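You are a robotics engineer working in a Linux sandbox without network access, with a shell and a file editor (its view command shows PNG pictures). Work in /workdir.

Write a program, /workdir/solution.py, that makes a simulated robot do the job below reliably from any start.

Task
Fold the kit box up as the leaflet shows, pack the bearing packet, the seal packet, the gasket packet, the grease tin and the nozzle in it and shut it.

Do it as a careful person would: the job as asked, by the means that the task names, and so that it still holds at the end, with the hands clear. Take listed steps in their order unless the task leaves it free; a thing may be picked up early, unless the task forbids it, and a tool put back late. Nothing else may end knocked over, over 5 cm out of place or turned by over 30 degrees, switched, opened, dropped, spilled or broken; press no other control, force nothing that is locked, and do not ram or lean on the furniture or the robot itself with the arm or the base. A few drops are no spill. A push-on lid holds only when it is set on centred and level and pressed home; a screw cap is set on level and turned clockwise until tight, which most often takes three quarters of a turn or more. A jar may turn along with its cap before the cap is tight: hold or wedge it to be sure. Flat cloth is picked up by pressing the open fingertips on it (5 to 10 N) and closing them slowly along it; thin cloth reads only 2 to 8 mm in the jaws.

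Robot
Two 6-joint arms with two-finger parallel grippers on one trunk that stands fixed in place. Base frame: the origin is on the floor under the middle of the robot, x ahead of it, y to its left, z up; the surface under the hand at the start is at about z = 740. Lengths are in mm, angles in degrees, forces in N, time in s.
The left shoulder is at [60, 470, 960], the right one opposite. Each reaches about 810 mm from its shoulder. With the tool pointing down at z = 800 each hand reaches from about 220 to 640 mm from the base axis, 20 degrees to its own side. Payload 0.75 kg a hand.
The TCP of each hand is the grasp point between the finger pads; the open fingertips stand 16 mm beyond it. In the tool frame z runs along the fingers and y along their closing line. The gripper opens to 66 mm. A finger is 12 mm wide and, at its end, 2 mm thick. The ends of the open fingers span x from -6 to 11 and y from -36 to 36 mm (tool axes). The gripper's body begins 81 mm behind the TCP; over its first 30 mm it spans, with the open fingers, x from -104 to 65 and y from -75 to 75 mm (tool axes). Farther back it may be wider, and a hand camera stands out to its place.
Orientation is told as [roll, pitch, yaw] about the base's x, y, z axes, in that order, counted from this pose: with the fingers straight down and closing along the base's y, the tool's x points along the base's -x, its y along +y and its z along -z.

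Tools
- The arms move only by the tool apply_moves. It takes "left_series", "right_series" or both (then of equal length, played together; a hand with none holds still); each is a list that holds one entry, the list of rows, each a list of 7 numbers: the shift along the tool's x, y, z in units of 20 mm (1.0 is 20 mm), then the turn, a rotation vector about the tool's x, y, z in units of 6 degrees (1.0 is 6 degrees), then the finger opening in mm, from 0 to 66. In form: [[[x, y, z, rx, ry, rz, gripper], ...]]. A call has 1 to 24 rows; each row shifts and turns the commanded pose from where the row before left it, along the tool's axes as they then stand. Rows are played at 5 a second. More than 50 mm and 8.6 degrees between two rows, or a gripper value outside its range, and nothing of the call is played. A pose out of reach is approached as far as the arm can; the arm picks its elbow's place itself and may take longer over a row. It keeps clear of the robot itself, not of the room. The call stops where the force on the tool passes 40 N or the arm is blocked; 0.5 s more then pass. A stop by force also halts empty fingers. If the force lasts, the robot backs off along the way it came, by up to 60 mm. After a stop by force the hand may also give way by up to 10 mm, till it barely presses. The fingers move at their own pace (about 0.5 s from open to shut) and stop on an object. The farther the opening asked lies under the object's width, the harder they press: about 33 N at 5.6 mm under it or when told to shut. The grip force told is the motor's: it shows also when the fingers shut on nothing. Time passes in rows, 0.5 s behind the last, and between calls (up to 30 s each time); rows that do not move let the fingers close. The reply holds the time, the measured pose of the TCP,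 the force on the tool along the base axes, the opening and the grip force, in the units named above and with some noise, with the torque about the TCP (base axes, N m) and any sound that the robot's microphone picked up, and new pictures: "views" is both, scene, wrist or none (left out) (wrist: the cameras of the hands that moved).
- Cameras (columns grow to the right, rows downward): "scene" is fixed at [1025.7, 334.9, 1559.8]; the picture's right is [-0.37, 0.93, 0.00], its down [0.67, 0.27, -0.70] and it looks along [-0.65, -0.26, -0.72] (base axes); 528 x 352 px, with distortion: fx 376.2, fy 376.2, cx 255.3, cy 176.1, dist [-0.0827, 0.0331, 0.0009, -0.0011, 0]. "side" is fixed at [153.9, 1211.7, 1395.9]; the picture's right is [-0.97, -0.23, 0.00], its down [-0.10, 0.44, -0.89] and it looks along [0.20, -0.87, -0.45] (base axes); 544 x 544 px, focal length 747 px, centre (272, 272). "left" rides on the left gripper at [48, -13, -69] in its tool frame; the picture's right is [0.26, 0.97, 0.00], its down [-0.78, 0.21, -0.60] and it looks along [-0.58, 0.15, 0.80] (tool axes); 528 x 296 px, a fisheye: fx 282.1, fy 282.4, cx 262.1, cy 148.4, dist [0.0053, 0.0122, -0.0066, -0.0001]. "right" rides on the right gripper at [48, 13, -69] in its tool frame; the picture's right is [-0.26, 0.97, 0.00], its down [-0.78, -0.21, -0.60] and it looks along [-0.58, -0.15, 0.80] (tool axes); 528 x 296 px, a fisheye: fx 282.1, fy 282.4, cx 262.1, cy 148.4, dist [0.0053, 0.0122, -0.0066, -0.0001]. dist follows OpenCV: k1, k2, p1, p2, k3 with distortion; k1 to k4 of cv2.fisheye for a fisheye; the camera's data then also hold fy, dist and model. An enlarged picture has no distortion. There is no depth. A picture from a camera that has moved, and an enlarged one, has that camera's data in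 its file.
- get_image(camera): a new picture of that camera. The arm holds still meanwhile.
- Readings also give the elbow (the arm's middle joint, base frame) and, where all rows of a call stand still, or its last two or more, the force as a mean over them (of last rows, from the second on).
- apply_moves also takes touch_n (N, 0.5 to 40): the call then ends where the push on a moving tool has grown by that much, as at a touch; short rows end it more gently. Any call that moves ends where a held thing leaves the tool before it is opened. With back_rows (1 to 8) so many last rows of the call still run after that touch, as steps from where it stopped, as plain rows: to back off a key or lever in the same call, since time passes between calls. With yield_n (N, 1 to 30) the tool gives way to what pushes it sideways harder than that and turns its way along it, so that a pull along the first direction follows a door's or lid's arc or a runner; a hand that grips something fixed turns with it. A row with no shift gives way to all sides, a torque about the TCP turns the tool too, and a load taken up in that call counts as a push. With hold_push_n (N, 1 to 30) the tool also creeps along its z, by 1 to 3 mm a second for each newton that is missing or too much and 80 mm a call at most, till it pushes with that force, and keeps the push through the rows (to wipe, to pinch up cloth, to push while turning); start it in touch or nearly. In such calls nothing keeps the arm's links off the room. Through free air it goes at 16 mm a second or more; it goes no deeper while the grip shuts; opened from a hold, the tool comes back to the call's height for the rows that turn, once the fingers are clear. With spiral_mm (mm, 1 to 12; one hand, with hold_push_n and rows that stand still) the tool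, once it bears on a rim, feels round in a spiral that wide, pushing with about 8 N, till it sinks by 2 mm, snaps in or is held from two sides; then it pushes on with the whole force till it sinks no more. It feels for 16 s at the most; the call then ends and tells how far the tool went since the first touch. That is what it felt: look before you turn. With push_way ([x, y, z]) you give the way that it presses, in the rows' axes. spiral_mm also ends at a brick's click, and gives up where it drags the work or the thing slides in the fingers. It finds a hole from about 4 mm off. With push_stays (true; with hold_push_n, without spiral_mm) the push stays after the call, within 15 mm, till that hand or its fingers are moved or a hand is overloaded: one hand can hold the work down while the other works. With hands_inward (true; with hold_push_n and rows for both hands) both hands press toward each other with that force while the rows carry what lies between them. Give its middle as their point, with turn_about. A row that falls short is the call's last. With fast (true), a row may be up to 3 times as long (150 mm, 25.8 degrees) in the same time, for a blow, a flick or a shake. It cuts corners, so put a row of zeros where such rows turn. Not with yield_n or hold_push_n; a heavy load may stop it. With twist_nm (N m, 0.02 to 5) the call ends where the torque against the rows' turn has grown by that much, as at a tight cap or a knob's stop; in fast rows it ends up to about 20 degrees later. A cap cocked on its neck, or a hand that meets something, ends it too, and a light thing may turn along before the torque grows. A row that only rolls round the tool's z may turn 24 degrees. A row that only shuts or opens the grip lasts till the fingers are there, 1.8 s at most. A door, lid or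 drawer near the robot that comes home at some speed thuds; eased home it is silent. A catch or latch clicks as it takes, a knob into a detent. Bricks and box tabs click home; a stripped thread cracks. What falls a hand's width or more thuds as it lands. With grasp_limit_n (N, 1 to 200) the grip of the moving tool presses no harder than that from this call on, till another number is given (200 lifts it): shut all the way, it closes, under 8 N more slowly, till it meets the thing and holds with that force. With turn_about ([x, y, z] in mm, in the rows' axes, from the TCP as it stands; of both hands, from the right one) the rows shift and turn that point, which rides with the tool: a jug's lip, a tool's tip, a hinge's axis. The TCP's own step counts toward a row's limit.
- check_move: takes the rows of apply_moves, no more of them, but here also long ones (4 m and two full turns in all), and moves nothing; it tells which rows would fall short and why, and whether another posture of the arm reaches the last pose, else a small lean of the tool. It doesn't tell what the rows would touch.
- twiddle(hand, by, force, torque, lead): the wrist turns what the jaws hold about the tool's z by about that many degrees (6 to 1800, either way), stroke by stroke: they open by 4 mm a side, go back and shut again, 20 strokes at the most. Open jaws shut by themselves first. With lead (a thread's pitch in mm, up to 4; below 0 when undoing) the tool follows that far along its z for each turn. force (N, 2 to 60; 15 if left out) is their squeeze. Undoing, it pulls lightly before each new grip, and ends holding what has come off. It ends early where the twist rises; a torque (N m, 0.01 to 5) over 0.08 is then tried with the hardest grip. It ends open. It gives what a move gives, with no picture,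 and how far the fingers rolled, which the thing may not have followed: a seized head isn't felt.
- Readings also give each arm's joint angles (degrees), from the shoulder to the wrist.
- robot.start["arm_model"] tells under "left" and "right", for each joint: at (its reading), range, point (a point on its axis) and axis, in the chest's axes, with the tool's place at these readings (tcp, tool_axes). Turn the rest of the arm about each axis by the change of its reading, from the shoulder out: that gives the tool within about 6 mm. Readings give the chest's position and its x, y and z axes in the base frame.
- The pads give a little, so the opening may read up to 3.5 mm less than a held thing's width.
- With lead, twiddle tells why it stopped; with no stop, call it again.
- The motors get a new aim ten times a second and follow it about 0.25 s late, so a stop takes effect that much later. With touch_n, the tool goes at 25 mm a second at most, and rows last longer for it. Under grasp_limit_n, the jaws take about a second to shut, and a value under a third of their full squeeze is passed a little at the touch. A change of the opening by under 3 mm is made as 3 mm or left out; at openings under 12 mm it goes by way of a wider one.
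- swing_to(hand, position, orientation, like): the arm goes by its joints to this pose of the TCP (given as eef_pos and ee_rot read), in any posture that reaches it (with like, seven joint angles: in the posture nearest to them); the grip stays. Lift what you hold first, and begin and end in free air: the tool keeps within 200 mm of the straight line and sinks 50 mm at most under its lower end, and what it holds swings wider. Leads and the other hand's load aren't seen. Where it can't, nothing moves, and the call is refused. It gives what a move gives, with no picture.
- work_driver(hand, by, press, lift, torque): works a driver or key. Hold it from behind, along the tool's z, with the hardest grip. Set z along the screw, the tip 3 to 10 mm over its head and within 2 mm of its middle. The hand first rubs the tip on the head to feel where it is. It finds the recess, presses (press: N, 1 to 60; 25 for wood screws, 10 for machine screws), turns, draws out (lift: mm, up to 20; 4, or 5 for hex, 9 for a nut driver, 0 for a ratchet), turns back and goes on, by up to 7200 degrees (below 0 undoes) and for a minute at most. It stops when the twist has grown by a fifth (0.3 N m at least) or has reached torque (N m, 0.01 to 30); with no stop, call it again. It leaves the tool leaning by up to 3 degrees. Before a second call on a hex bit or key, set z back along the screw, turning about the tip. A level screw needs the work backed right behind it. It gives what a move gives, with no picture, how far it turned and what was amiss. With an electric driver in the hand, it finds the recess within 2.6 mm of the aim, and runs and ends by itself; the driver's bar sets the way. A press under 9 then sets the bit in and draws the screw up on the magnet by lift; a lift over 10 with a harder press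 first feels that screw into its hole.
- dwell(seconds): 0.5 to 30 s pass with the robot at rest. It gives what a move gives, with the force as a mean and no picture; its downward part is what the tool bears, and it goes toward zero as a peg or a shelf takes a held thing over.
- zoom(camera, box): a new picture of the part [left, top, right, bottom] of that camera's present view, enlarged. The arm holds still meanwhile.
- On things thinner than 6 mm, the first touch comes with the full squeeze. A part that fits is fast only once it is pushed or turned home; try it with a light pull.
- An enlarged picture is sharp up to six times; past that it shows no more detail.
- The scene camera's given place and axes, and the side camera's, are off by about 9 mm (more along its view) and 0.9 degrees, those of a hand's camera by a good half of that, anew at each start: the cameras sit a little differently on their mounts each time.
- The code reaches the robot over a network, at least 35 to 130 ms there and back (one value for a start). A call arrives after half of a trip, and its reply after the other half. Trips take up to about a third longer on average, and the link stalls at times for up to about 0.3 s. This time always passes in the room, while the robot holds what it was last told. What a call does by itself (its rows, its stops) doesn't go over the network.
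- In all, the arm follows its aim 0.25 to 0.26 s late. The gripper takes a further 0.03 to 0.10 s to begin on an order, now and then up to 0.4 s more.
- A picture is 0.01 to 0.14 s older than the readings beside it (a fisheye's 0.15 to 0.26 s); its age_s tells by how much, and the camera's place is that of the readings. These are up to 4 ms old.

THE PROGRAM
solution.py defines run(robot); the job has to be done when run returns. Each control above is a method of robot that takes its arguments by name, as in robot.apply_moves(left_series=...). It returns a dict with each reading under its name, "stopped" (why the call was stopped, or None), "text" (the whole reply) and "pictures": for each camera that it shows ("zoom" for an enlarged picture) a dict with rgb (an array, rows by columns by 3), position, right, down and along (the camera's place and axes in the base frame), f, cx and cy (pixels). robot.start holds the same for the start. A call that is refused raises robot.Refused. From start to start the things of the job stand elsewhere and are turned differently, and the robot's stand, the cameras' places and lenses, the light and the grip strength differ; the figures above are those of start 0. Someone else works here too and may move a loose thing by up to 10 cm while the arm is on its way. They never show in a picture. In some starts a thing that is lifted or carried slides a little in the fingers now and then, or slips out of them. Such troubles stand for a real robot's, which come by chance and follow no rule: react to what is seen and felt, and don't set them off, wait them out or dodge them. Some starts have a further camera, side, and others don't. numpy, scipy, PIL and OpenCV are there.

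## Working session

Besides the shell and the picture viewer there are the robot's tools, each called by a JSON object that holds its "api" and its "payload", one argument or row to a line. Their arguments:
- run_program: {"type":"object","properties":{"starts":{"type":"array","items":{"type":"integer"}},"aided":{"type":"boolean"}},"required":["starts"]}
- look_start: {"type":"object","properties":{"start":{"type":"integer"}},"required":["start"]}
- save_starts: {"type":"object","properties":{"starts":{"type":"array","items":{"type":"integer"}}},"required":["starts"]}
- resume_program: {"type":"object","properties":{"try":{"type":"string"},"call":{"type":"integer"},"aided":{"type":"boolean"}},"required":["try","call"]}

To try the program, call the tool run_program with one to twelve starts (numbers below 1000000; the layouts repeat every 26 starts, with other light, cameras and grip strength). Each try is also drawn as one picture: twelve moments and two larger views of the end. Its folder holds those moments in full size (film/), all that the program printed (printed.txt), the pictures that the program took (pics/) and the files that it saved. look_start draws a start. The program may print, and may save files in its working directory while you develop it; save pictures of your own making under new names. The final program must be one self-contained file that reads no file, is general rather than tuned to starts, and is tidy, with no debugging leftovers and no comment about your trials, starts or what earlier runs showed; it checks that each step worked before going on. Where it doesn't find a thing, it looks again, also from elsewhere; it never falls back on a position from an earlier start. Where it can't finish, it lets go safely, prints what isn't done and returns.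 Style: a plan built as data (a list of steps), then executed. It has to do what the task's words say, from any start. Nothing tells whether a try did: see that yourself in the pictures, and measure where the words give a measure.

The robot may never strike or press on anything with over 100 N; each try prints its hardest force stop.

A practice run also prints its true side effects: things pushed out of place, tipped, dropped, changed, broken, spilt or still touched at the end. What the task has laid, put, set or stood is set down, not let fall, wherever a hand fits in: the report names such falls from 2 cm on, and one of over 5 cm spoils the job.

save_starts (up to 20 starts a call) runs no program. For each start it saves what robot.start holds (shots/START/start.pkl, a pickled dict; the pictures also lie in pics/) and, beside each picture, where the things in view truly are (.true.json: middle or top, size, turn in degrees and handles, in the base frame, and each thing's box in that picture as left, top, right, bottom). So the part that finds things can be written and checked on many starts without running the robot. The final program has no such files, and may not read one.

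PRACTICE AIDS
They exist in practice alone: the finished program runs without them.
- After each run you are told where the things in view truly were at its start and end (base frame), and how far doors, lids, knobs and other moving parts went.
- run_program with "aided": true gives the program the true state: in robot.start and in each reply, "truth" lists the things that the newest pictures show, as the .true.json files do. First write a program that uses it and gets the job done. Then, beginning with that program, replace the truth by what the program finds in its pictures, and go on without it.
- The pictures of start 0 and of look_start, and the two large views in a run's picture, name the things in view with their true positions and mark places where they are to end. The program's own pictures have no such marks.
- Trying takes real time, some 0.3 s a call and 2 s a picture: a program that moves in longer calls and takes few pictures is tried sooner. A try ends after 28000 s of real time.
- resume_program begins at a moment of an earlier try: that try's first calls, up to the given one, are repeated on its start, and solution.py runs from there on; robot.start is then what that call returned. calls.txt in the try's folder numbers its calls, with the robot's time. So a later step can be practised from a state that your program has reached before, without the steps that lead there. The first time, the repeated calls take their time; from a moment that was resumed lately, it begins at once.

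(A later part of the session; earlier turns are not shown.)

```bash
cd /workdir; cat dev/core.py dev/box.py
```

```text
import re

import cv2
import numpy as np
from scipy import ndimage
from scipy.optimize import least_squares
from scipy.spatial.transform import Rotation

# ---------------------------------------------------------------- geometry

EX, EY, EZ = np.eye(3)
DOWN = np.diag([-1.0, 1.0, -1.0])
MIRROR = np.diag([1.0, -1.0, 1.0])
BENCH_Z = 740.0


class Failed(Exception):
    """A step that could not be done."""


class Stopped(Failed):
    """A move that the robot broke off."""


def vec(*values):
    return np.array(values, float)


def unit(v):
    v = np.asarray(v, float)
    return v / np.linalg.norm(v)


def turn_by(rotvec):
    """Rotation matrix of a rotation vector in degrees."""
    return cv2.Rodrigues(np.radians(np.asarray(rotvec, float)))[0]


def turn(axis, degrees):
    return turn_by(np.asarray(axis, float) * degrees)


def turn_of(matrix):
    """Rotation vector in degrees of a rotation matrix."""
    return np.degrees(Rotation.from_matrix(matrix).as_rotvec())


def wrap(degrees):
    return (degrees + 180.0) % 360.0 - 180.0


def cos_sin(degrees):
    return np.cos(np.radians(degrees)), np.sin(np.radians(degrees))


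def tool_axes(along, eye):
    """Tool orientation with the fingers along one direction and the camera's side toward another."""
    z = unit(along)
    x = unit(eye - z * np.dot(eye, z))
    return np.column_stack([x, np.cross(z, x), z])


def leaning(toward, degrees):
    """The fingers' direction: down, but pointing by some degrees toward a level direction."""
    c, s = cos_sin(degrees)
    return s * unit(toward) - c * EZ


class Pose:
    """A rigid frame: origin p and axes R (columns)."""

    def __init__(self, p, R):
        self.p, self.R = np.asarray(p, float), R

    def __mul__(self, other):
        return Pose(self.p + self.R @ other.p, self.R @ other.R)

    def __call__(self, points):
        return np.asarray(points, float) @ self.R.T + self.p

    def inverse(self):
        return Pose(-self.R.T @ self.p, self.R.T)

    def shifted(self, shift):
        return Pose(self.p + shift, self.R)

    def nudged(self, six):
        """Shifted, and turned about its own origin, along the outer axes."""
        return Pose(self.p + six[:3], turn_by(six[3:]) @ self.R)

    def minus(self, other):
        return np.r_[self.p - other.p, turn_of(self.R @ other.R.T)]

    def about(self, point, axis, degrees):
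        R = turn(axis, degrees)
        return Pose(point + R @ (self.p - point), R @ self.R)


def on_bench(x, y, yaw):
    return Pose([x, y, BENCH_Z], turn(EZ, yaw))


def placed(point, R, spot):
    """The tool pose of orientation R that has the tool's own point 'spot' at 'point'."""
    return Pose(np.asarray(point, float) - R @ spot, R)


# ---------------------------------------------------------------- the arms

SHOULDER = vec(60, -470, 960)
FLANGE = turn(EY, -90) @ DOWN
JOINT_LOW = vec(-170, -95, 22, -170, -100, -170)
JOINT_HIGH = vec(170, 70, 174, 170, 121, 170)
JOINT_FRICTION = vec(0.26, 0.75, 0.54, 0.27, 0.16, 0.42)
JOINT_STIFFNESS = vec(0.75, 4.6, 3.96, 1.36, 0.65, 0.18)
JOINT_PACE = vec(4, 4, 5, 7, 6, 7)
TIP = vec(3.3, 0, 16)
NO_PUSH = np.zeros(3)


def forward(hand, q):
    waist = turn(EZ, q[0])
    forearm = waist @ turn(EY, q[1] + q[2] - 90)
    wrist = SHOULDER + waist @ turn(EY, q[1]) @ vec(60, 0, 300) + 300 * forearm[:, 0]
    R = forearm @ turn(EX, q[3]) @ turn(EY, q[4]) @ turn(EX, q[5]) @ FLANGE
    p = wrist + 200 * R[:, 2]
    return Pose(p, R) if hand == "right" else Pose(MIRROR @ p, MIRROR @ R @ MIRROR)


def inverse(hand, pose, near=None):
    """Joint angles for a tool pose, the wrist as near to 'near' as can be; None out of reach."""
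    p, R = (pose.p, pose.R) if hand == "right" else (MIRROR @ pose.p, MIRROR @ pose.R @ MIRROR)
    wrist = p - 200 * R[:, 2] - SHOULDER
    upper, span = np.hypot(60, 300), np.linalg.norm(wrist)
    if not 60 < span < upper + 299:
        return None
    lift = np.degrees(np.arcsin(wrist[2] / span) + np.arccos((upper**2 + span**2 - 9e4) / (2 * upper * span)))
    bend = np.degrees(np.arccos((upper**2 + 9e4 - span**2) / (600 * upper)))
    q = [np.degrees(np.arctan2(wrist[1], wrist[0])), 78.69 - lift, 191.31 - bend]
    M = (turn(EZ, q[0]) @ turn(EY, q[1] + q[2] - 90)).T @ R @ FLANGE.T
    roll, pitch, spin = np.degrees([np.arctan2(M[1, 0], -M[2, 0]), np.arccos(np.clip(M[0, 0], -1, 1)),
                                    np.arctan2(M[0, 1], M[0, 2])])
    ways = [np.r_[q, roll, pitch, spin], np.r_[q, wrap(roll + 180), -pitch, wrap(spin + 180)]]
    return min(ways, key=lambda way: abs(way[3] - (0 if near is None else near[3])))


def sag(q):
    """How far the joints hang behind their command under the arm's weight."""
    upper = 0.306 * np.sin(np.radians(q[1] + 11.3))
    fore = 0.3 * np.cos(np.radians(q[1] + q[2] - 90))
    hand = 0.2 * forward("right", np.r_[0, q[1:]]).R[0, 2]
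    return vec(0, 0.13 + 3.83 * upper + 0.59 * fore + 0.56 * hand, -0.26 + 2.93 * fore + 1.2 * hand, 0, 0, 0)


def give(hand, q, force):
    """How far the joints give way while the fingertips push with a force."""
    here = forward(hand, q)(TIP)
    levers = np.array([forward(hand, q + 0.01 * e)(TIP) - here for e in np.eye(6)]) / np.radians(0.01) / 1000
    return levers @ force / JOINT_STIFFNESS


def clearance(pose, opening, points):
    """How far the hand stays from some points, and its body from the bench."""
    x, y, z = pose.inverse()(points).T
    up = TIP[2] - z
    fingers = np.max([-up, -1.6 - 0.36 * up - x, x - 8.2 - 0.2 * up, np.abs(y) - opening / 2 - 2 - 0.445 * up, up - 100], 0)
    body = np.max([z + 75, -230 - z, -104 - x, x - 68, np.abs(y) - 75], 0)
    corners = pose([(-104, 75, -81), (-104, -75, -81), (68, 75, -75), (68, -75, -75)])
    return min(fingers.min(), body.min(), corners[:, 2].min() - BENCH_Z)


class Arm:
    """One arm: what it reads, what it has been told, and the errors that calibration has found in it."""

    def __init__(self, name):
        self.name = name
        self.sign = 1 if name == "left" else -1
        self.shoulder = SHOULDER * (1, -self.sign, 1)
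        self.errors = np.zeros(18)
        self.side = np.zeros(6)
        self.trim = np.zeros(6)
        self.grip = self.width = 66.0
        self.push = NO_PUSH
        self.lost = True
        self.reading = self.goal = self.command = self.squeeze = self.fingers = None

    def read(self, reply):
        q = np.delete(np.array(reply[self.name + "_joint angles"], float), 2)
        told = Pose(reply[self.name + "_eef_pos"],
                    Rotation.from_euler("xyz", reply[self.name + "_ee_rot"], degrees=True).as_matrix() @ DOWN)
        here = forward(self.name, q)
        weight = vec(10, 10, 10, 20, 20, 20)
        slopes = np.column_stack([forward(self.name, q + 0.01 * e).minus(here) * 100 * weight for e in np.eye(6)])
        self.reading = q + np.linalg.solve(slopes.T @ slopes + 400 * np.eye(6), slopes.T @ (told.minus(here) * weight))
        self.width = reply[self.name + "_width"]
        self.squeeze = reply[self.name + "_gripper_force"]
        self.force = np.array(reply[self.name + "_wrist_force"], float)  # dev

    def joints(self):
        return self.reading + self.errors[:6] - self.errors[12:] * self.side

    def pose(self):
        """Where the tool truly is."""
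        return forward(self.name, self.joints())

    def target(self):
        """Where the tool was last sent."""
        return forward(self.name, self.goal)

    def eased(self):
        """Where the tool was last sent, but level with that wherever the work has held it."""
        return Pose(np.r_[self.pose().p[:2], self.target().p[2]], self.target().R)

    def away(self, point):
        """The level direction from the shoulder to a point."""
        return unit(np.r_[point[:2] - self.shoulder[:2], 0])

    def mount(self, errors=None):
        """The hand camera in the tool frame."""
        s = self.sign
        along = unit(vec(-0.577, 0.153 * s, 0.802))
        right = unit(np.cross(along, EZ)) * (1 if np.cross(along, EZ)[1] > 0 else -1)
        nominal = Pose([48, -13 * s, -69], np.column_stack([right, np.cross(along, right), along]))
        return nominal.nudged((self.errors if errors is None else errors)[6:12])

    def solve(self, pose, near=None):
        q = inverse(self.name, pose, self.goal if near is None else near)
        if q is None or np.any(q - self.errors[:6] < JOINT_LOW) or np.any(q - self.errors[:6] > JOINT_HIGH):
            return None
        return q

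    def strain(self, poses):
        """How near a way comes to the end of the reach, a straight wrist or a joint's stop: 0 is far, 1 is close."""
        q, worst = np.zeros(6), 0.0
        for pose in poses:
            q = self.solve(pose, q)
            if q is None:
                return 9.0
            reach = np.linalg.norm(pose.p - 200 * pose.R[:, 2] - self.shoulder)
            worst = max(worst, (reach - 565) / 35, (q[1] - 64.5) / 4, (32 - q[4]) / 20, (abs(q[5]) - 130) / 35, (abs(q[3]) - 70) / 50)
        return worst

    def rows_to(self, q, grip, push=NO_PUSH):
        """Rows that bring the joints truly to q: the command leads by the sag, the play, the friction and the push."""
        self.side = np.clip(self.side + (q - self.goal) / 0.06, -1, 1)
        self.goal, self.grip, self.push = q, grip, push
        lead = (JOINT_FRICTION + self.errors[12:]) * self.side - sag(q) + self.trim
        if np.any(push):
            lead = lead + give(self.name, q, push)
        aim = forward(self.name, q - self.errors[:6] + lead)
        shift, spin = aim.p - self.command.p, turn_of(self.command.R.T @ aim.R)
        count = max(1, int(np.ceil(max(np.linalg.norm(shift) / 49, np.linalg.norm(spin) / 8.5))))
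        rows = []
        for i in range(count):
            axes = self.command.R @ turn_by(spin * i / count)
            rows.append([float(v) for v in np.r_[axes.T @ shift / count / 20, spin / count / 6, grip]])
        self.command = aim
        return rows


class Rig:
    """Both arms, moved in true coordinates."""

    def __init__(self, robot, obstacles):
        self.robot, self.obstacles = robot, obstacles
        self.left, self.right = self.arms = Arm("left"), Arm("right")
        self.heard, self.carrying = "", False
        self.take(robot.start)

    def take(self, reply):
        self.reply = reply
        self.heard += reply["text"]
        for arm in self.arms:
            arm.read(reply)

    def swing(self, arm, pose):
        """Go through free air to a pose; this also fixes the command, which rows can only shift."""
        q, before = arm.solve(pose, np.zeros(6)), arm.joints()
        if q is None:
            raise Failed(f"the {arm.name} hand can't reach {pose.p.round()}")
        arm.command = forward(arm.name, q - arm.errors[:6] - sag(q))
        orientation = Rotation.from_matrix(arm.command.R @ DOWN).as_euler("xyz", degrees=True)
        self.take(self.robot.swing_to(hand=arm.name, position=arm.command.p.tolist(), orientation=orientation.tolist(),
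                                      like=np.insert(q, 2, 0).tolist()))
        arm.side, arm.trim, arm.push, arm.lost = np.sign(q - before), np.zeros(6), NO_PUSH, False
        arm.goal = arm.joints()

    def play(self, tracks, rest=0, **options):
        """Play {arm: [(joint angles, opening, push), ...]}, a row each, both arms in step; False if a row fell short.

        Card that springs out of the fingers stops the robot as a lost load would; then the rest is played anew."""
        series, stages = {arm: [] for arm in tracks}, []
        for i in range(max(map(len, tracks.values())) + rest):
            steps = {arm: arm.rows_to(*track[min(i, len(track) - 1)]) for arm, track in tracks.items()}
            stages += [i] * max(map(len, steps.values()))
            for arm, rows in steps.items():
                series[arm] += rows + [[0.0] * 6 + [arm.grip]] * (len(stages) - len(series[arm]) - len(rows))
        for i in range(0, len(stages), 24):
            self.take(self.robot.apply_moves(**{arm.name + "_series": [rows[i:i + 24]] for arm, rows in series.items()},
                                             **options))
            stop = self.reply["stopped"]
            if stop or "out of reach" in self.reply["text"]:
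                pushing = {arm: [(arm.goal, arm.grip, arm.push)] for arm in self.arms if np.any(arm.push)}
                for arm in self.arms if stop else tracks:
                    arm.goal, arm.push, arm.lost = arm.joints(), NO_PUSH, True
                    arm.command = forward(arm.name, arm.reading - sag(arm.goal))
                if not stop:
                    return False
                if self.carrying or "left the tool" not in stop:
                    raise Stopped(stop)
                row = re.search(r"row (\d+)", stop)
                done = stages[min(i + (int(row.group(1)) if row else 24), len(stages)) - 1]
                return self.play({**pushing, **{arm: track[min(done, len(track) - 1):] for arm, track in tracks.items()}},
                                 max(rest, 1), **options)
        return True

    def line(self, arm, poses, grip=None, pace=20.0, spin=6.0, push=NO_PUSH):
        """The track along straight lines through poses, at so many mm and degrees a row."""
        track, here, q, pushed = [], arm.target(), arm.goal, arm.push
        grips = grip if isinstance(grip, list) else [arm.grip if grip is None else grip] * len(poses)
        for pose, opening, force in zip(poses, grips, push if isinstance(push, list) else [push] * len(poses)):
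            step = pose.minus(here)
            count = max(1, int(np.ceil(max(np.linalg.norm(step[:3]) / pace, np.linalg.norm(step[3:]) / spin,
                                           np.linalg.norm(force - pushed) / 3) - 0.01)))
            for i in range(1, count + 1):
                q = arm.solve(here.nudged(step * i / count), q)
                if q is None:
                    raise Failed(f"the {arm.name} hand can't reach {pose.p.round()}")
                track.append((q, float(opening), pushed + (force - pushed) * i / count))
            here, pushed = pose, force
        return track

    @staticmethod
    def arc(arm, start, end):
        """Joint angles from 'start' to 'end', a row each, all joints turning evenly."""
        way = [forward(arm.name, q) for q in np.linspace(start, end, 13)]
        steps = 12 * np.array([b.minus(a) for a, b in zip(way, way[1:])])
        count = np.ceil(max(np.max(np.abs(end - start) / JOINT_PACE), np.linalg.norm(steps[:, :3], axis=1).max() / 38,
                            np.linalg.norm(steps[:, 3:], axis=1).max() / 7.5, 1))
        return list(np.linspace(start, end, int(count) + 1))

    def move(self, arm, poses, grip=None, pace=20.0, spin=6.0, push=NO_PUSH, **options):
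        return self.play({arm: self.line(arm, poses if isinstance(poses, list) else [poses], grip, pace, spin, push)}, **options)

    def travel(self, arm, pose, grip=None, rest=0):
        """Go to a pose through free air, by way of higher places where something is between."""
        if arm.lost:
            try:
                self.swing(arm, arm.pose().shifted(15 * EZ))
            except (Failed, self.robot.Refused):
                pass
        grip, points, start = arm.grip if grip is None else float(grip), self.obstacles(), arm.target()
        end, best = arm.solve(pose, np.zeros(6)), (-np.inf, None)
        if end is None:
            raise Failed(f"the {arm.name} hand can't reach {pose.p.round()}")
        for level in min(start.p[2], pose.p[2]) + vec(0, 30, 60, 95, 130, 170):
            a, b = (arm.solve(each.shifted((level - each.p[2]) * EZ), q) if level > each.p[2] else q
                    for each, q in ((start, arm.goal), (pose, end)))
            if a is not None and b is not None:
                across = self.arc(arm, a, b)
                room = min(min(clearance(each, max(grip, arm.grip), points), each(TIP)[2] - BENCH_Z - 10)
                           for each in (forward(arm.name, q) for q in across))
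                if room > best[0]:
                    best = room, ((self.arc(arm, arm.goal, a)[1:] if a is not arm.goal else []) + across
                                  + (self.arc(arm, b, end) if b is not end else []))
                if room > 15:
                    break
        if best[0] < 8: log("   tight travel", arm.name, round(best[0]), start.p, pose.p)  # dev
        arm.trim = np.zeros(6)
        return self.play({arm: [(q, grip, NO_PUSH) for q in best[1]]}, rest)

    def picture(self, arm):
        """A picture of a hand's camera, and where that camera truly is."""
        picture = self.robot.get_image(camera=arm.name)["pictures"][arm.name]
        keep_shot(self, arm, picture)  # dev
        return picture, arm.pose() * arm.mount()

    def settle(self, arm, within=0.8):
        """In free air, take out what the joints still miss of their goal."""
        for _ in range(3):
            if np.linalg.norm(arm.pose().p - arm.target().p) < within:
                return
            miss = arm.goal - arm.reading - arm.errors[:6] + arm.errors[12:] * arm.side
            goal, arm.goal = arm.goal, arm.goal - miss
            arm.trim += np.where(np.abs(miss) > 0.12, miss, miss * (miss * arm.side > 0))
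            arm.goal = np.where(np.abs(miss) > 0.12, arm.goal, goal)
            self.play({arm: [(goal, arm.grip)]}, rest=1)


# ---------------------------------------------------------------- the box

CARD = 3.0
SIDES = {1: "far", -1: "near"}


def both_halves(half):
    return half + [(-x, y) for x, y in half[::-1]]


def panel_table():
    """For each panel: its parent, a point of its crease, the way to its free edge and its outline, all in the flat blank."""
    table = {
        "base": (None, None, None, both_halves([(86.5, 81.5), (86.5, -81.5)])),
        "front wall": ("base", (0, 81.5), (0, 1), both_halves([(87.7, 81.5), (87.7, 128.5)])),
        "wall top": ("front wall", (0, 128.5), (0, 1), both_halves([(83, 128.5), (83, 135.3)])),
        "inner wall": ("wall top", (0, 135.3), (0, 1),
                       both_halves([(83, 135.3), (80.7, 180), (65, 180), (63, 183), (32, 183), (30, 180)])),
        "back wall": ("base", (0, -81.5), (0, -1), both_halves([(86.5, -81.5), (86.5, -129)])),
        "lid": ("back wall", (0, -129), (0, -1), both_halves([(82.3, -129), (82.3, -282.6)])),
        "lid flap": ("lid", (0, -282.6), (0, -1), both_halves([(77, -282.6), (65.7, -321.5)]))}
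    for s, word in SIDES.items():
        for name, parent, (x, y), (dx, dy), outline in [
                ("side", "base", (86.5, 0), (1, 0), [(86.5, 78.6), (133.2, 78.6), (133.2, -78.6), (86.5, -78.6)]),
                ("front ear", word + " side", (110.5, 78.6), (0, 1),
                 [(89.6, 78.6), (89.6, 137.7), (121.5, 137.7), (131.5, 118), (131.5, 78.6)]),
                ("back ear", word + " side", (110.5, -78.6), (0, -1),
                 [(89.6, -78.6), (89.6, -132.7), (121.5, -132.7), (131.5, -113), (131.5, -78.6)]),
                ("wing", "lid", (82.3, -220), (1, 0), [(82.3, -135.5), (90, -137), (100.5, -146.5), (111, -160),
                                                       (121, -178), (121, -260.6), (82.3, -275.3)])]:
            table[f"{word} {name}"] = (parent, (s * x, y), (s * dx, dy), [(s * x, y) for x, y in outline])
    return table


PANELS = panel_table()
FLAPS = list(PANELS)[1:]
FLAP_WIDTH = {"side": 46.7, "wing": 38.7, "flap": 38.9, "wall": 44.7, "top": 51.5}


class Box:
    """The box as last seen: its place on the bench and the angle of each crease.

    In its own frame x points away from the robot and y to the front wall, whichever way round it lies."""

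    def __init__(self, place, angles=None):
        self.place = np.array(place, float)
        self.angles = dict(angles or dict.fromkeys(FLAPS, 0.0))
        self.flip = 1 if abs(wrap(place[2])) < 90 else -1

    def base(self):
        return on_bench(*self.place) * Pose(np.zeros(3), np.diag([self.flip, 1.0, 1.0]))

    def frames(self, changes=None):
        """For each panel the pose that takes it from the flat blank to where it is, or would be with other angles."""
        frames, angles = {"base": self.base()}, {**self.angles, **(changes or {})}
        for name in FLAPS:
            parent, point, out, _ = PANELS[name]
            fold = Pose(np.zeros(3), np.eye(3)).about(vec(*point, CARD / 2), vec(out[1], -out[0], 0), angles[name])
            frames[name] = frames[parent] * fold
        return frames

    def at(self, x, y, z=0.0):
        return self.base()(vec(x, y, z))

    def way(self, x, y, z=0.0):
        return self.base().R @ vec(x, y, z)
```

```bash
cd /workdir; cat dev/vision.py dev/track.py
```

```text
# ---------------------------------------------------------------- cameras

class View:
    """A picture with its camera's lens and pose."""

    def __init__(self, picture, pose=None):
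        self.rgb = picture["rgb"]
        self.lens = {key: picture.get(key) for key in ("f", "fy", "cx", "cy", "dist", "model")}
        self.pose = pose or Pose(picture["position"], np.column_stack([picture[k] for k in ("right", "down", "along")]))

    def project(self, points, pose=None):
        pose, lens = pose or self.pose, self.lens
        x, y, z = np.moveaxis((points - pose.p) @ pose.R, -1, 0)
        k = lens["dist"]
        if lens["model"] == "fisheye":
            radius = np.hypot(x, y) + 1e-9
            angle = np.minimum(np.arctan2(radius, z), 1.6)
            scale = angle * (1 + k[0] * angle**2 + k[1] * angle**4 + k[2] * angle**6 + k[3] * angle**8) / radius
            x, y = x * scale, y * scale
        else:
            x, y = x / np.maximum(z, 1), y / np.maximum(z, 1)
            if k is not None:
                r2 = np.minimum(x * x + y * y, 2)
                scale = 1 + k[0] * r2 + k[1] * r2**2 + k[4] * r2**3
                x, y = (x * scale + 2 * k[2] * x * y + k[3] * (r2 + 2 * x * x),
                        y * scale + k[2] * (r2 + 2 * y * y) + 2 * k[3] * x * y)
        return np.stack([lens["cx"] + lens["f"] * x, lens["cy"] + (lens["fy"] or lens["f"]) * y], -1)


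def sample(image, pixels, outside=None):
    """The image's values at an array of pixels."""
    grid = np.clip(pixels, -1e4, 1e4).astype("f4").reshape(len(pixels), -1, 2)
    border = {"borderMode": cv2.BORDER_REPLICATE} if outside is None else {"borderValue": (outside,) * 3}
    return cv2.remap(image, grid, None, cv2.INTER_LINEAR, **border).reshape(pixels.shape[:-1] + image.shape[2:])


def peaks(response, offsets, reach):
    """For each row of edge responses the offset and the height of its best peak, near ones preferred."""
    k = np.clip(np.argmax(response * np.exp(-0.5 * (offsets / reach) ** 2), 1), 1, len(offsets) - 2)
    before, at, after = (response[np.arange(len(k)), k + d] for d in (-1, 0, 1))
    shift = np.clip(0.5 * (before - after) / np.minimum(before - 2 * at + after, -1e-6), -1, 1)
    return offsets[k] + shift * (offsets[1] - offsets[0]), at * (before > 0) * (after > 0)


def normals(view, points, ahead, pose):
    """Pixels of edge points, and the unit normals there (to the right of the way ahead)."""
    pixels = view.project(points, pose)
    way = view.project(ahead, pose) - pixels
    way /= np.linalg.norm(way, axis=1, keepdims=True) + 1e-9
    return pixels, np.column_stack([-way[:, 1], way[:, 0]])


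def refine(error, start, prior, weights, scale, steps):
    """Robust Gauss-Newton from 'start' with the prior information 'prior' about zero; gives the data's information too."""
    x = start
    for _ in range(3):
        miss = error(x)
        slopes = np.column_stack([(error(x + e) - miss) / e.sum() for e in np.diag(steps)])
        weight = weights / (1 + (miss / scale) ** 2) / scale**2
        information = slopes.T @ (slopes * weight[:, None])
        x = x - np.linalg.solve(information + prior, slopes.T @ (weight * miss) + prior @ x)
    return x, information, error(x)


def finger_edges(width):
    """Points along the fingertips' outline in the tool frame, and points a little farther along it."""
    points, ahead = [], []
    for s in (-1, 1):
        y = s * (width / 2 - 0.15)
        for a, b, count in (((14.1, y + s * 15.25, -14), (8.15, y + s * 2, 16), 14), ((8.15, y, 16), (-1.6, y, 16), 5),
                            ((-1.6, y, 16), (-16.2, y + s * 4.1, -24), 12)):
            way = vec(*b) - a
            points += [a + way * share for share in np.linspace(0.12, 0.88, count)]
            ahead += [p + 0.01 * s * way for p in points[-count:]]
    return np.array(points), np.array(ahead)


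def fit_fingers(view, mount, width):
    """The camera's offset from 'mount' that lays the fingertips' outline on the picture, with its information."""
    points, ahead = finger_edges(width)
    light = cv2.GaussianBlur(view.rgb.max(2).astype("f4"), (0, 0), 0.8)
    soft = cv2.GaussianBlur(np.minimum(light, 130), (0, 0), 2.5)
    tries = [np.r_[mount.R @ (a, b, c), 0, 0, 0] for a in np.arange(-12, 13, 2.0) for b in np.arange(-12, 13, 2.0)
             for c in np.arange(-28, 29, 4.0)]

    def contrast(x):
        pixels, normal = normals(view, points, ahead, mount.nudged(x))
        return np.mean(sample(soft, pixels + 3 * normal) - sample(soft, pixels - 3 * normal))

    x = max(tries, key=contrast)
    prior = np.diag(vec(15, 15, 15, 0.6, 0.6, 0.6) ** -2)
    for reach in (12, 6, 3, 3):
        pixels, normal = normals(view, points, ahead, mount.nudged(x))
        offsets = np.arange(-reach, reach + 0.1, 0.5)
        profile = sample(light, pixels[:, None] + offsets[:, None] * normal[:, None])
        shift, height = peaks(ndimage.gaussian_filter1d(profile, 2, axis=1, order=1), offsets, reach)
        found = pixels + shift[:, None] * normal
        x, information, miss = refine(lambda y: np.sum((view.project(points, mount.nudged(y)) - found) * normal, 1),
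                                      x, prior, height > 4, reach / 4, [0.05] * 6)
    return x, information, np.mean((np.abs(miss) < 1) & (height > 4))


# ---------------------------------------------------------------- the flat blank

OUTLINE = [[(0, 180), (30, 180), (32, 183), (63, 183), (65, 180), (80.7, 180), (83, 135.3), (83, 128.5), (87.7, 128.5)],
           [(89.6, 128.5), (89.6, 137.7), (121.5, 137.7), (131.5, 118), (131.5, 78.5), (133.2, 78.5), (133.2, -78.7), (131.5, -78.7),
            (131.5, -113), (121.5, -132.7), (89.6, -132.7)],
           [(90, -137), (100.5, -146.5), (111, -160), (121, -178), (121, -260.6), (82.3, -275.3), (82.3, -282.6),
            (77, -282.6), (65.7, -321.5), (0, -321.5)]]
CUTS = [[(87.7, 128.5), (87.7, 84)], [(89.6, 84), (89.6, 128.5)], [(89.6, -132.7), (89.6, -84)], [(86.5, -84), (86.5, -129)],
        [(29.2, 72.5), (65.8, 72.5), (65.8, 77.2), (29.2, 77.2), (29.2, 72.5)]]


def blank_edges(lines):
    points, ahead = [], []
    for line in lines:
        for a, b in zip(line, line[1:]):
            way = vec(*b, 3) - vec(*a, 3)
            count = int(np.linalg.norm(way) / 4)
            for share in (np.arange(count) + 0.5) / max(count, 1):
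                p = vec(*a, 3) + way * share
                points += [p, p * (-1, 1, 1)]
                ahead += [p - 0.5 * unit(way), (p + 0.5 * unit(way)) * (-1, 1, 1)]
    return np.array(points), np.array(ahead)


def dark_mask(rgb):
    dark = (cv2.GaussianBlur(rgb.max(2), (0, 0), 1) < 55).astype("u1")
    return cv2.dilate(cv2.morphologyEx(dark, cv2.MORPH_OPEN, np.ones((7, 7), "u1")), np.ones((9, 9), "u1"))


def fit_blank(view, camera, doubt):
    """The camera's pose in the flat blank's frame, starting from 'camera', with its information and the edge points found."""
    brown = cv2.GaussianBlur(view.rgb[..., 0].astype("f4") - view.rgb[..., 2], (0, 0), 0.7)
    brown /= np.percentile(brown, 92)
    hidden = dark_mask(view.rgb).astype("f4")
    x, prior = np.zeros(6), np.diag(doubt**-2.0)
    for reach, blur in ((50, 3), (35, 3), (20, 2), (12, 1.5), (8, 1), (4, 0.7), (3, 0.7), (3, 0.7)):
        points, ahead = blank_edges(OUTLINE + (CUTS if reach < 10 else []))
        pixels, normal = normals(view, points, ahead, camera.nudged(x))
        offsets = np.arange(-reach, reach + 0.1, 0.5)
        grid = pixels[:, None] + offsets[:, None] * normal[:, None]
        response = -5 * blur * ndimage.gaussian_filter1d(sample(brown, grid), 2 * blur, axis=1, order=1)
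        shift, height = peaks(response * (sample(hidden, grid, 1) == 0), offsets, reach)
        found = pixels + shift[:, None] * normal
        x, information, miss = refine(lambda y: np.sum((view.project(points, camera.nudged(y)) - found) * normal, 1),
                                      x, prior, height > 0.25, reach / 4, [0.05] * 6)
    good = (height > 0.25) & (np.abs(miss) < 1.2)
    return camera.nudged(x), information, good.sum(), good.sum() / max(1, np.sum(sample(hidden, pixels, 1) == 0))


def find_blank(views):
    """The flat blank's place and turn from fixed cameras, and how well its shape fits there."""
    step = 3.0
    xs, ys = np.meshgrid(np.arange(0, 950, step), np.arange(-700, 700, step), indexing="ij")
    votes = 0
    for view in views:
        top = sample(view.rgb, view.project(np.dstack([xs, ys, xs * 0 + BENCH_Z + 2])), 0).astype("f4")
        red, green, blue = np.moveaxis(top, -1, 0)
        votes = votes + 1.0 * ((red > 1.05 * green) & (red > 1.3 * blue) & (red > 70)) - 1.0 * ((green > 1.08 * red) & (green > 60))
    half = np.array(sum(OUTLINE, []), float)
    shape = np.vstack([half, half[::-1] * (-1, 1)]) + (0, 70)
    best = (-1,)
    for yaw in range(-180, 180, 3):
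        inside = np.zeros((201, 201), "u1")
        cv2.fillPoly(inside, [np.round((shape @ turn(EZ, yaw)[:2, :2].T)[:, ::-1] / step * 8 + 800).astype("i4")], 1, shift=3)
        rim = cv2.dilate(inside, np.ones((13, 13), "u1")) - inside
        kernel = inside.astype("f4") - rim
        score = cv2.filter2D(votes.astype("f4"), -1, kernel, borderType=cv2.BORDER_CONSTANT) / np.abs(kernel).sum()
        i, j = np.unravel_index(np.argmax(score), score.shape)
        if score[i, j] > best[0]:
            best = (score[i, j], vec(xs[i, j], ys[i, j], 0) + turn(EZ, yaw) @ vec(0, 70, 0), yaw)
    return vec(best[1][0], best[1][1], best[2]), best[0] / len(views)


# ---------------------------------------------------------------- calibration

ERROR_DOUBT = vec(1.2, 1, 1, 3, 2.5, 4, 10, 10, 10, 0.6, 0.6, 0.6, 0.08, 0.1, 0.15, 0.2, 0.2, 0.3)
ERROR_MEAN = np.r_[np.zeros(12), 0.06, 0.03, 0.1, 0.12, 0.1, 0.35]
LOOK_SLOP = vec(0.8, 0.8, 0.8, 0.2, 0.2, 0.2)


def whitener(information, slop):
    return np.linalg.cholesky(np.linalg.inv(np.linalg.inv(information + 1e-4 * np.eye(len(slop))) + np.diag(slop**2))).T


def solve_errors(arms, place, looks, fingers):
    """Both arms' joint offsets, camera mounts and play, and the blank's place, from all looks at the blank so far."""
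    def misses(x):
        errors = dict(zip(arms, x[3:].reshape(2, 18)))
        parts = [(x[:3] - place) / (40, 40, 10)] + [(errors[arm] - ERROR_MEAN) / ERROR_DOUBT for arm in arms]
        parts += [white @ (errors[arm][6:12] - offset) for arm, offset, white in fingers]
        from_bench = on_bench(*x[:3]).inverse()
        for arm, reading, side, camera, white in looks:
            e = errors[arm]
            parts.append(white @ (from_bench * forward(arm.name, reading + e[:6] - e[12:] * side) * arm.mount(e)).minus(camera))
        return np.concatenate(parts)

    fit = least_squares(misses, np.r_[place, arms[0].errors, arms[1].errors], loss="soft_l1", f_scale=2, max_nfev=8)
    for arm, errors in zip(arms, fit.x[3:].reshape(2, 18)):
        arm.errors = errors
    return fit.x[:3], fit.fun[-6 * len(looks):].reshape(-1, 6)


# ---------------------------------------------------------------- following the box while it is folded

def blank_map():
    """For each half millimetre of the flat blank the number of the panel that lies there, else -1."""
    image = np.full((1100, 600), -1, "i2")
    for k, (_, _, _, outline) in enumerate(PANELS.values()):
        cv2.fillPoly(image, [np.round((np.array(outline) + (150, 340)) * 16).astype("i4")], k, shift=3)
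    return image


BLANK_MAP = blank_map()


def panel_at(points):
    column, row = np.clip(np.round((points[..., :2] + (150, 340)) * 2), 0, (599, 1099)).astype(int).T
    return BLANK_MAP[row, column]


def panel_edges():
    """Points round all panels of the flat blank: the panel's number, the point, the way along, the way out, and if it's a cut edge."""
    rows = []
    for k, (name, (parent, _, _, outline)) in enumerate(PANELS.items()):
        corners = [vec(x, y, CARD / 2) for x, y in outline]
        turning = np.sign(cv2.contourArea(np.array(outline, "f4"), True))
        joined = [j for j, (other, entry) in enumerate(PANELS.items()) if other == parent or entry[0] == name]
        for a, b in zip(corners, corners[1:] + corners[:1]):
            count, along = int(np.linalg.norm(b - a) / 4), unit(b - a) * turning
            for share in (np.arange(count) + 0.5) / max(count, 1):
                point, out = a + (b - a) * share, np.cross(along, EZ)
                rows.append((k, point, along, out, panel_at(point + out) not in joined))
    return [np.array(column) for column in zip(*rows)]


EDGE_PANEL, EDGE_POINT, EDGE_ALONG, EDGE_OUT, EDGE_CUT = panel_edges()


def stacked(box):
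    frames = box.frames().values()
    return np.array([frame.p for frame in frames]), np.array([frame.R for frame in frames])


def carried_by(frames, panels, points, as_ways=False):
    return np.einsum("nij,nj->ni", frames[1][panels], points) + (0 if as_ways else frames[0][panels])


def first_card(frames, eye, points):
    """How far beyond each point the ray from the eye first meets card; negative where the point is hidden."""
    span = np.linalg.norm(points - eye, axis=1)
    nearest = np.full(len(points), 1e4)
    for k, (origin, axes) in enumerate(zip(*frames)):
        start, rays = (eye - origin) @ axes, (points - eye) @ axes
        share = (CARD / 2 - start[2]) / (rays[:, 2] + 1e-9)
        met = (panel_at(start + share[:, None] * rays) == k) & (share > 0)
        nearest = np.where(met, np.minimum(nearest, (share - 1) * span), nearest)
    return nearest


class Sight(View):
    """A hand camera's picture, prepared for finding the card's edges."""

    def __init__(self, picture, pose, fingers):
        super().__init__(picture, pose)
        red, green, blue = np.moveaxis(cv2.GaussianBlur(self.rgb.astype("f4"), (0, 0), 0.7), -1, 0)
        tint, maps = (2 * red - green - blue) / (2 * red + green + blue + 40), colour_maps(self.rgb)
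        self.hidden = np.maximum(fingers, cv2.dilate(cv2.morphologyEx(maps["black"], cv2.MORPH_OPEN, disc(5)), disc(3)))
        bench, card = (np.median(np.r_[tint[(maps[name] > 0) & (self.hidden == 0)], usual]) for name, usual in (("bench", -0.2), ("card", 0.2)))
        self.card = np.clip((tint - bench) / (card - bench), 0, 1).astype("f4")
        light = np.log(red + green + 40)
        rough = np.hypot(cv2.Sobel(light, -1, 1, 0), cv2.Sobel(light, -1, 0, 1))
        self.rough = (cv2.GaussianBlur(np.minimum(rough, 1), (0, 0), 1.3) - cv2.GaussianBlur(np.minimum(rough, 1), (0, 0), 5))

    def edges(self, frames, pose, chosen=slice(None)):
        """The edges in sight: their panels, their points in the blank, pixels, outward normals, and which have the bench behind."""
        panels, flat = EDGE_PANEL[chosen], EDGE_POINT[chosen]
        points = carried_by(frames, panels, flat)
        along, out = (carried_by(frames, panels, ways[chosen], True) for ways in (EDGE_ALONG, EDGE_OUT))
        back = pose.p - points
        back /= np.linalg.norm(back, axis=1, keepdims=True)
        facing, rim = np.sum(back * frames[1][panels, :, 2], 1), np.sum(back * out, 1)
        aside = np.cross(along, back)
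        aside *= np.sign(np.sum(aside * out, 1) + 1e-9)[:, None] / np.linalg.norm(aside, axis=1, keepdims=True)
        behind = first_card(frames, pose.p, points + 3.5 * aside)
        bare = behind > 5e3
        height = CARD / 2 * np.sign(facing) * np.where(rim < 0, 1, np.where(bare, -1, 0))
        flat = flat + height[:, None] * EZ
        points = carried_by(frames, panels, flat)
        pixels, normal = normals(self, points, points + along, pose)
        normal *= np.sign(np.sum(normal * (self.project(points + aside, pose) - pixels), 1))[:, None]
        seen = (bare | (EDGE_CUT[chosen] & (behind > 5))) & (first_card(frames, pose.p, points - 2 * aside) > -6)
        seen &= sample(self.hidden, pixels, 1) == 0
        return panels[seen], flat[seen], pixels[seen], normal[seen], bare[seen]

    def responses(self, pixels, normal, bare, offsets, blur=1.5):
        """How much the picture looks like such an edge, from 0 to 1, at these offsets along the normals."""
        grid = pixels[:, None] + offsets[:, None] * normal[:, None]
        step = sample(self.card, grid - blur * normal[:, None]) - sample(self.card, grid + blur * normal[:, None])
        return np.where(bare[:, None], 1.15 * step, sample(self.rough, grid) / 0.25) * (sample(self.hidden, grid, 1) == 0)

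    def agreement(self, frames, pose, chosen, slack):
        """For each edge point in sight, how well the picture bears it out within 'slack' pixels."""
        _, _, pixels, normal, bare = self.edges(frames, pose, chosen)
        if len(pixels) == 0:
            return np.zeros(0)
        return np.clip(self.responses(pixels, normal, bare, np.arange(-slack, slack + 1.0)).max(1), 0, 1) - np.where(bare, 0.4, 0.35)


def find_box(box, sights, reach, swing):
    """Where within 'reach' mm and 'swing' degrees the box's shadow shape best covers the card in the pictures."""
    step = 2.5
    xs, ys = np.meshgrid(*[np.arange(-370 - reach, 370 + reach + 1, step)] * 2, indexing="ij")
    middle, half = box.at(0, -70)[:2], int(370 / step)
    ground = np.dstack([xs + middle[0], ys + middle[1], xs * 0 + BENCH_Z])
    tops = [sample((2 * sight.card - 1) * (1 - sight.hidden), sight.project(ground), 0) for sight in sights]
    best = (-np.inf,)
    for yaw in np.arange(-swing, swing + 1, 3.0):
        turned, score = Box(box.place + (0, 0, yaw), box.angles), 0
        for sight, top in zip(sights, tops):
            shape, eye = np.zeros((2 * half + 1,) * 2, "u1"), sight.pose.p
            for name, frame in turned.frames().items():
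                corners = frame([(x, y, CARD / 2) for x, y in PANELS[name][3]])
                corners = eye + (corners - eye) * (eye[2] - BENCH_Z) / np.maximum(eye[2] - corners[:, 2:], 20)
                cv2.fillPoly(shape, [np.round(((corners[:, 1::-1] - middle[::-1]) / step + half) * 8).astype("i4")], 1, shift=3)
            inner = shape - 0.7 * cv2.erode(shape, np.ones((15, 15), "u1"))
            rim = cv2.dilate(shape, np.ones((15, 15), "u1")) - shape
            score = score + cv2.matchTemplate(top, (inner - rim).astype("f4"), cv2.TM_CCORR)
        i, j = np.unravel_index(np.argmax(score), score.shape)
        if score[i, j] > best[0]:
            best = (score[i, j], turned.place + (i * step - reach, j * step - reach, 0))
    return Box(best[1], box.angles)


def fit_box(box, sights, doubts, reaches):
    """Lay the box's edges on the pictures; the angles named in 'doubts' and the cameras may give. Gives the box and the cameras."""
    names = list(doubts)
    prior = np.diag(np.r_[30, 30, 10, list(doubts.values()), np.tile(LOOK_SLOP, len(sights))] ** -2.0)

    def state(x):
        angles = {name: box.angles[name] + change for name, change in zip(names, x[3:])}
        return (Box(box.place + x[:3], {**box.angles, **angles}),
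                [sight.pose.nudged(six) for sight, six in zip(sights, x[3 + len(names):].reshape(-1, 6))])

    x = np.zeros(len(prior))
    for reach in reaches:
        now, poses = state(x)
        frames, marks, weights = stacked(now), [], []
        for sight, pose in zip(sights, poses):
            panels, flat, pixels, normal, bare = sight.edges(frames, pose)
            offsets = np.arange(-reach - 1, reach + 1.1, 0.5)
            shift, height = peaks(sight.responses(pixels, normal, bare, offsets), offsets, reach)
            marks.append((panels, flat, pixels + shift[:, None] * normal, normal))
            weights.append((height > 0.4) * np.where(bare, 0.3, 0.12 * (reach < 6)))

        def error(y):
            moved, cameras = state(y)
            laid = stacked(moved)
            return np.concatenate([np.sum((sight.project(carried_by(laid, panels, flat), camera) - found) * normal, 1)
                                   for sight, camera, (panels, flat, found, normal) in zip(sights, cameras, marks)])

        x, _, _ = refine(error, x, prior, np.concatenate(weights), max(reach / 4, 0.7), [0.05] * len(x))
    return state(x)


def carried_panels(name):
    return [name] + [each for child, entry in PANELS.items() if entry[0] == name for each in carried_panels(child)]


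def agreement(box, sights, poses, names, slack=1):
    """How well the pictures bear out each edge point of these panels."""
    chosen, frames = np.isin(EDGE_PANEL, [list(PANELS).index(name) for name in names]), stacked(box)
    return np.concatenate([sight.agreement(frames, pose, chosen, slack) for sight, pose in zip(sights, poses)])


def scan_creases(box, sights, poses, names, gain=0.0):
    """Set one crease, or two that follow each other, to the angles that the pictures bear out best, if that gains enough."""
    if len(names) == 1:
        tries, slack = np.arange(-24 if "ear" in names[0] else -2, 125, 2.0)[:, None], 1
    else:
        tries, slack = np.array(np.meshgrid(*[box.angles[name] + np.arange(-32, 33, 4.0) for name in names])).reshape(2, -1).T, 2
    scores = [agreement(Box(box.place, {**box.angles, **dict(zip(names, angles))}), sights, poses, carried_panels(names[0]), slack).sum()
              for angles in tries]
    if max(scores) > agreement(box, sights, poses, carried_panels(names[0]), slack).sum() + gain:
        box.angles.update(zip(names, tries[np.argmax(scores)]))


def track_box(box, sights, loose, worked, reach, swing):
    """The box in new pictures and the share of its edges that is found. Only the 'loose' creases may have moved, most of all
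    the groups of them in 'worked'."""
    box, handled = find_box(box, sights, reach, swing), sum(worked, ())
    box, poses = fit_box(box, sights, {}, (10, 6, 3))
    for names in worked:
        scan_creases(box, sights, poses, names)
    for name in loose:
        found = agreement(box, sights, poses, [name])
        if len(found) > 15 and np.mean(found > 0) < 0.45 and name not in handled:
            scan_creases(box, sights, poses, (name,), 12)
    box, poses = fit_box(box, sights, {name: 5 for name in handled}, (6, 3))
    for names in worked:
        scan_creases(box, sights, poses, names, 2)
    box, poses = fit_box(box, sights, {name: 6 if name in handled else 1.5 if box.angles[name] > 4 else 0.3 for name in loose}, (4, 3, 2))
    box.poses = poses  # dev
    return box, np.mean(agreement(box, sights, poses, PANELS) > 0)
```

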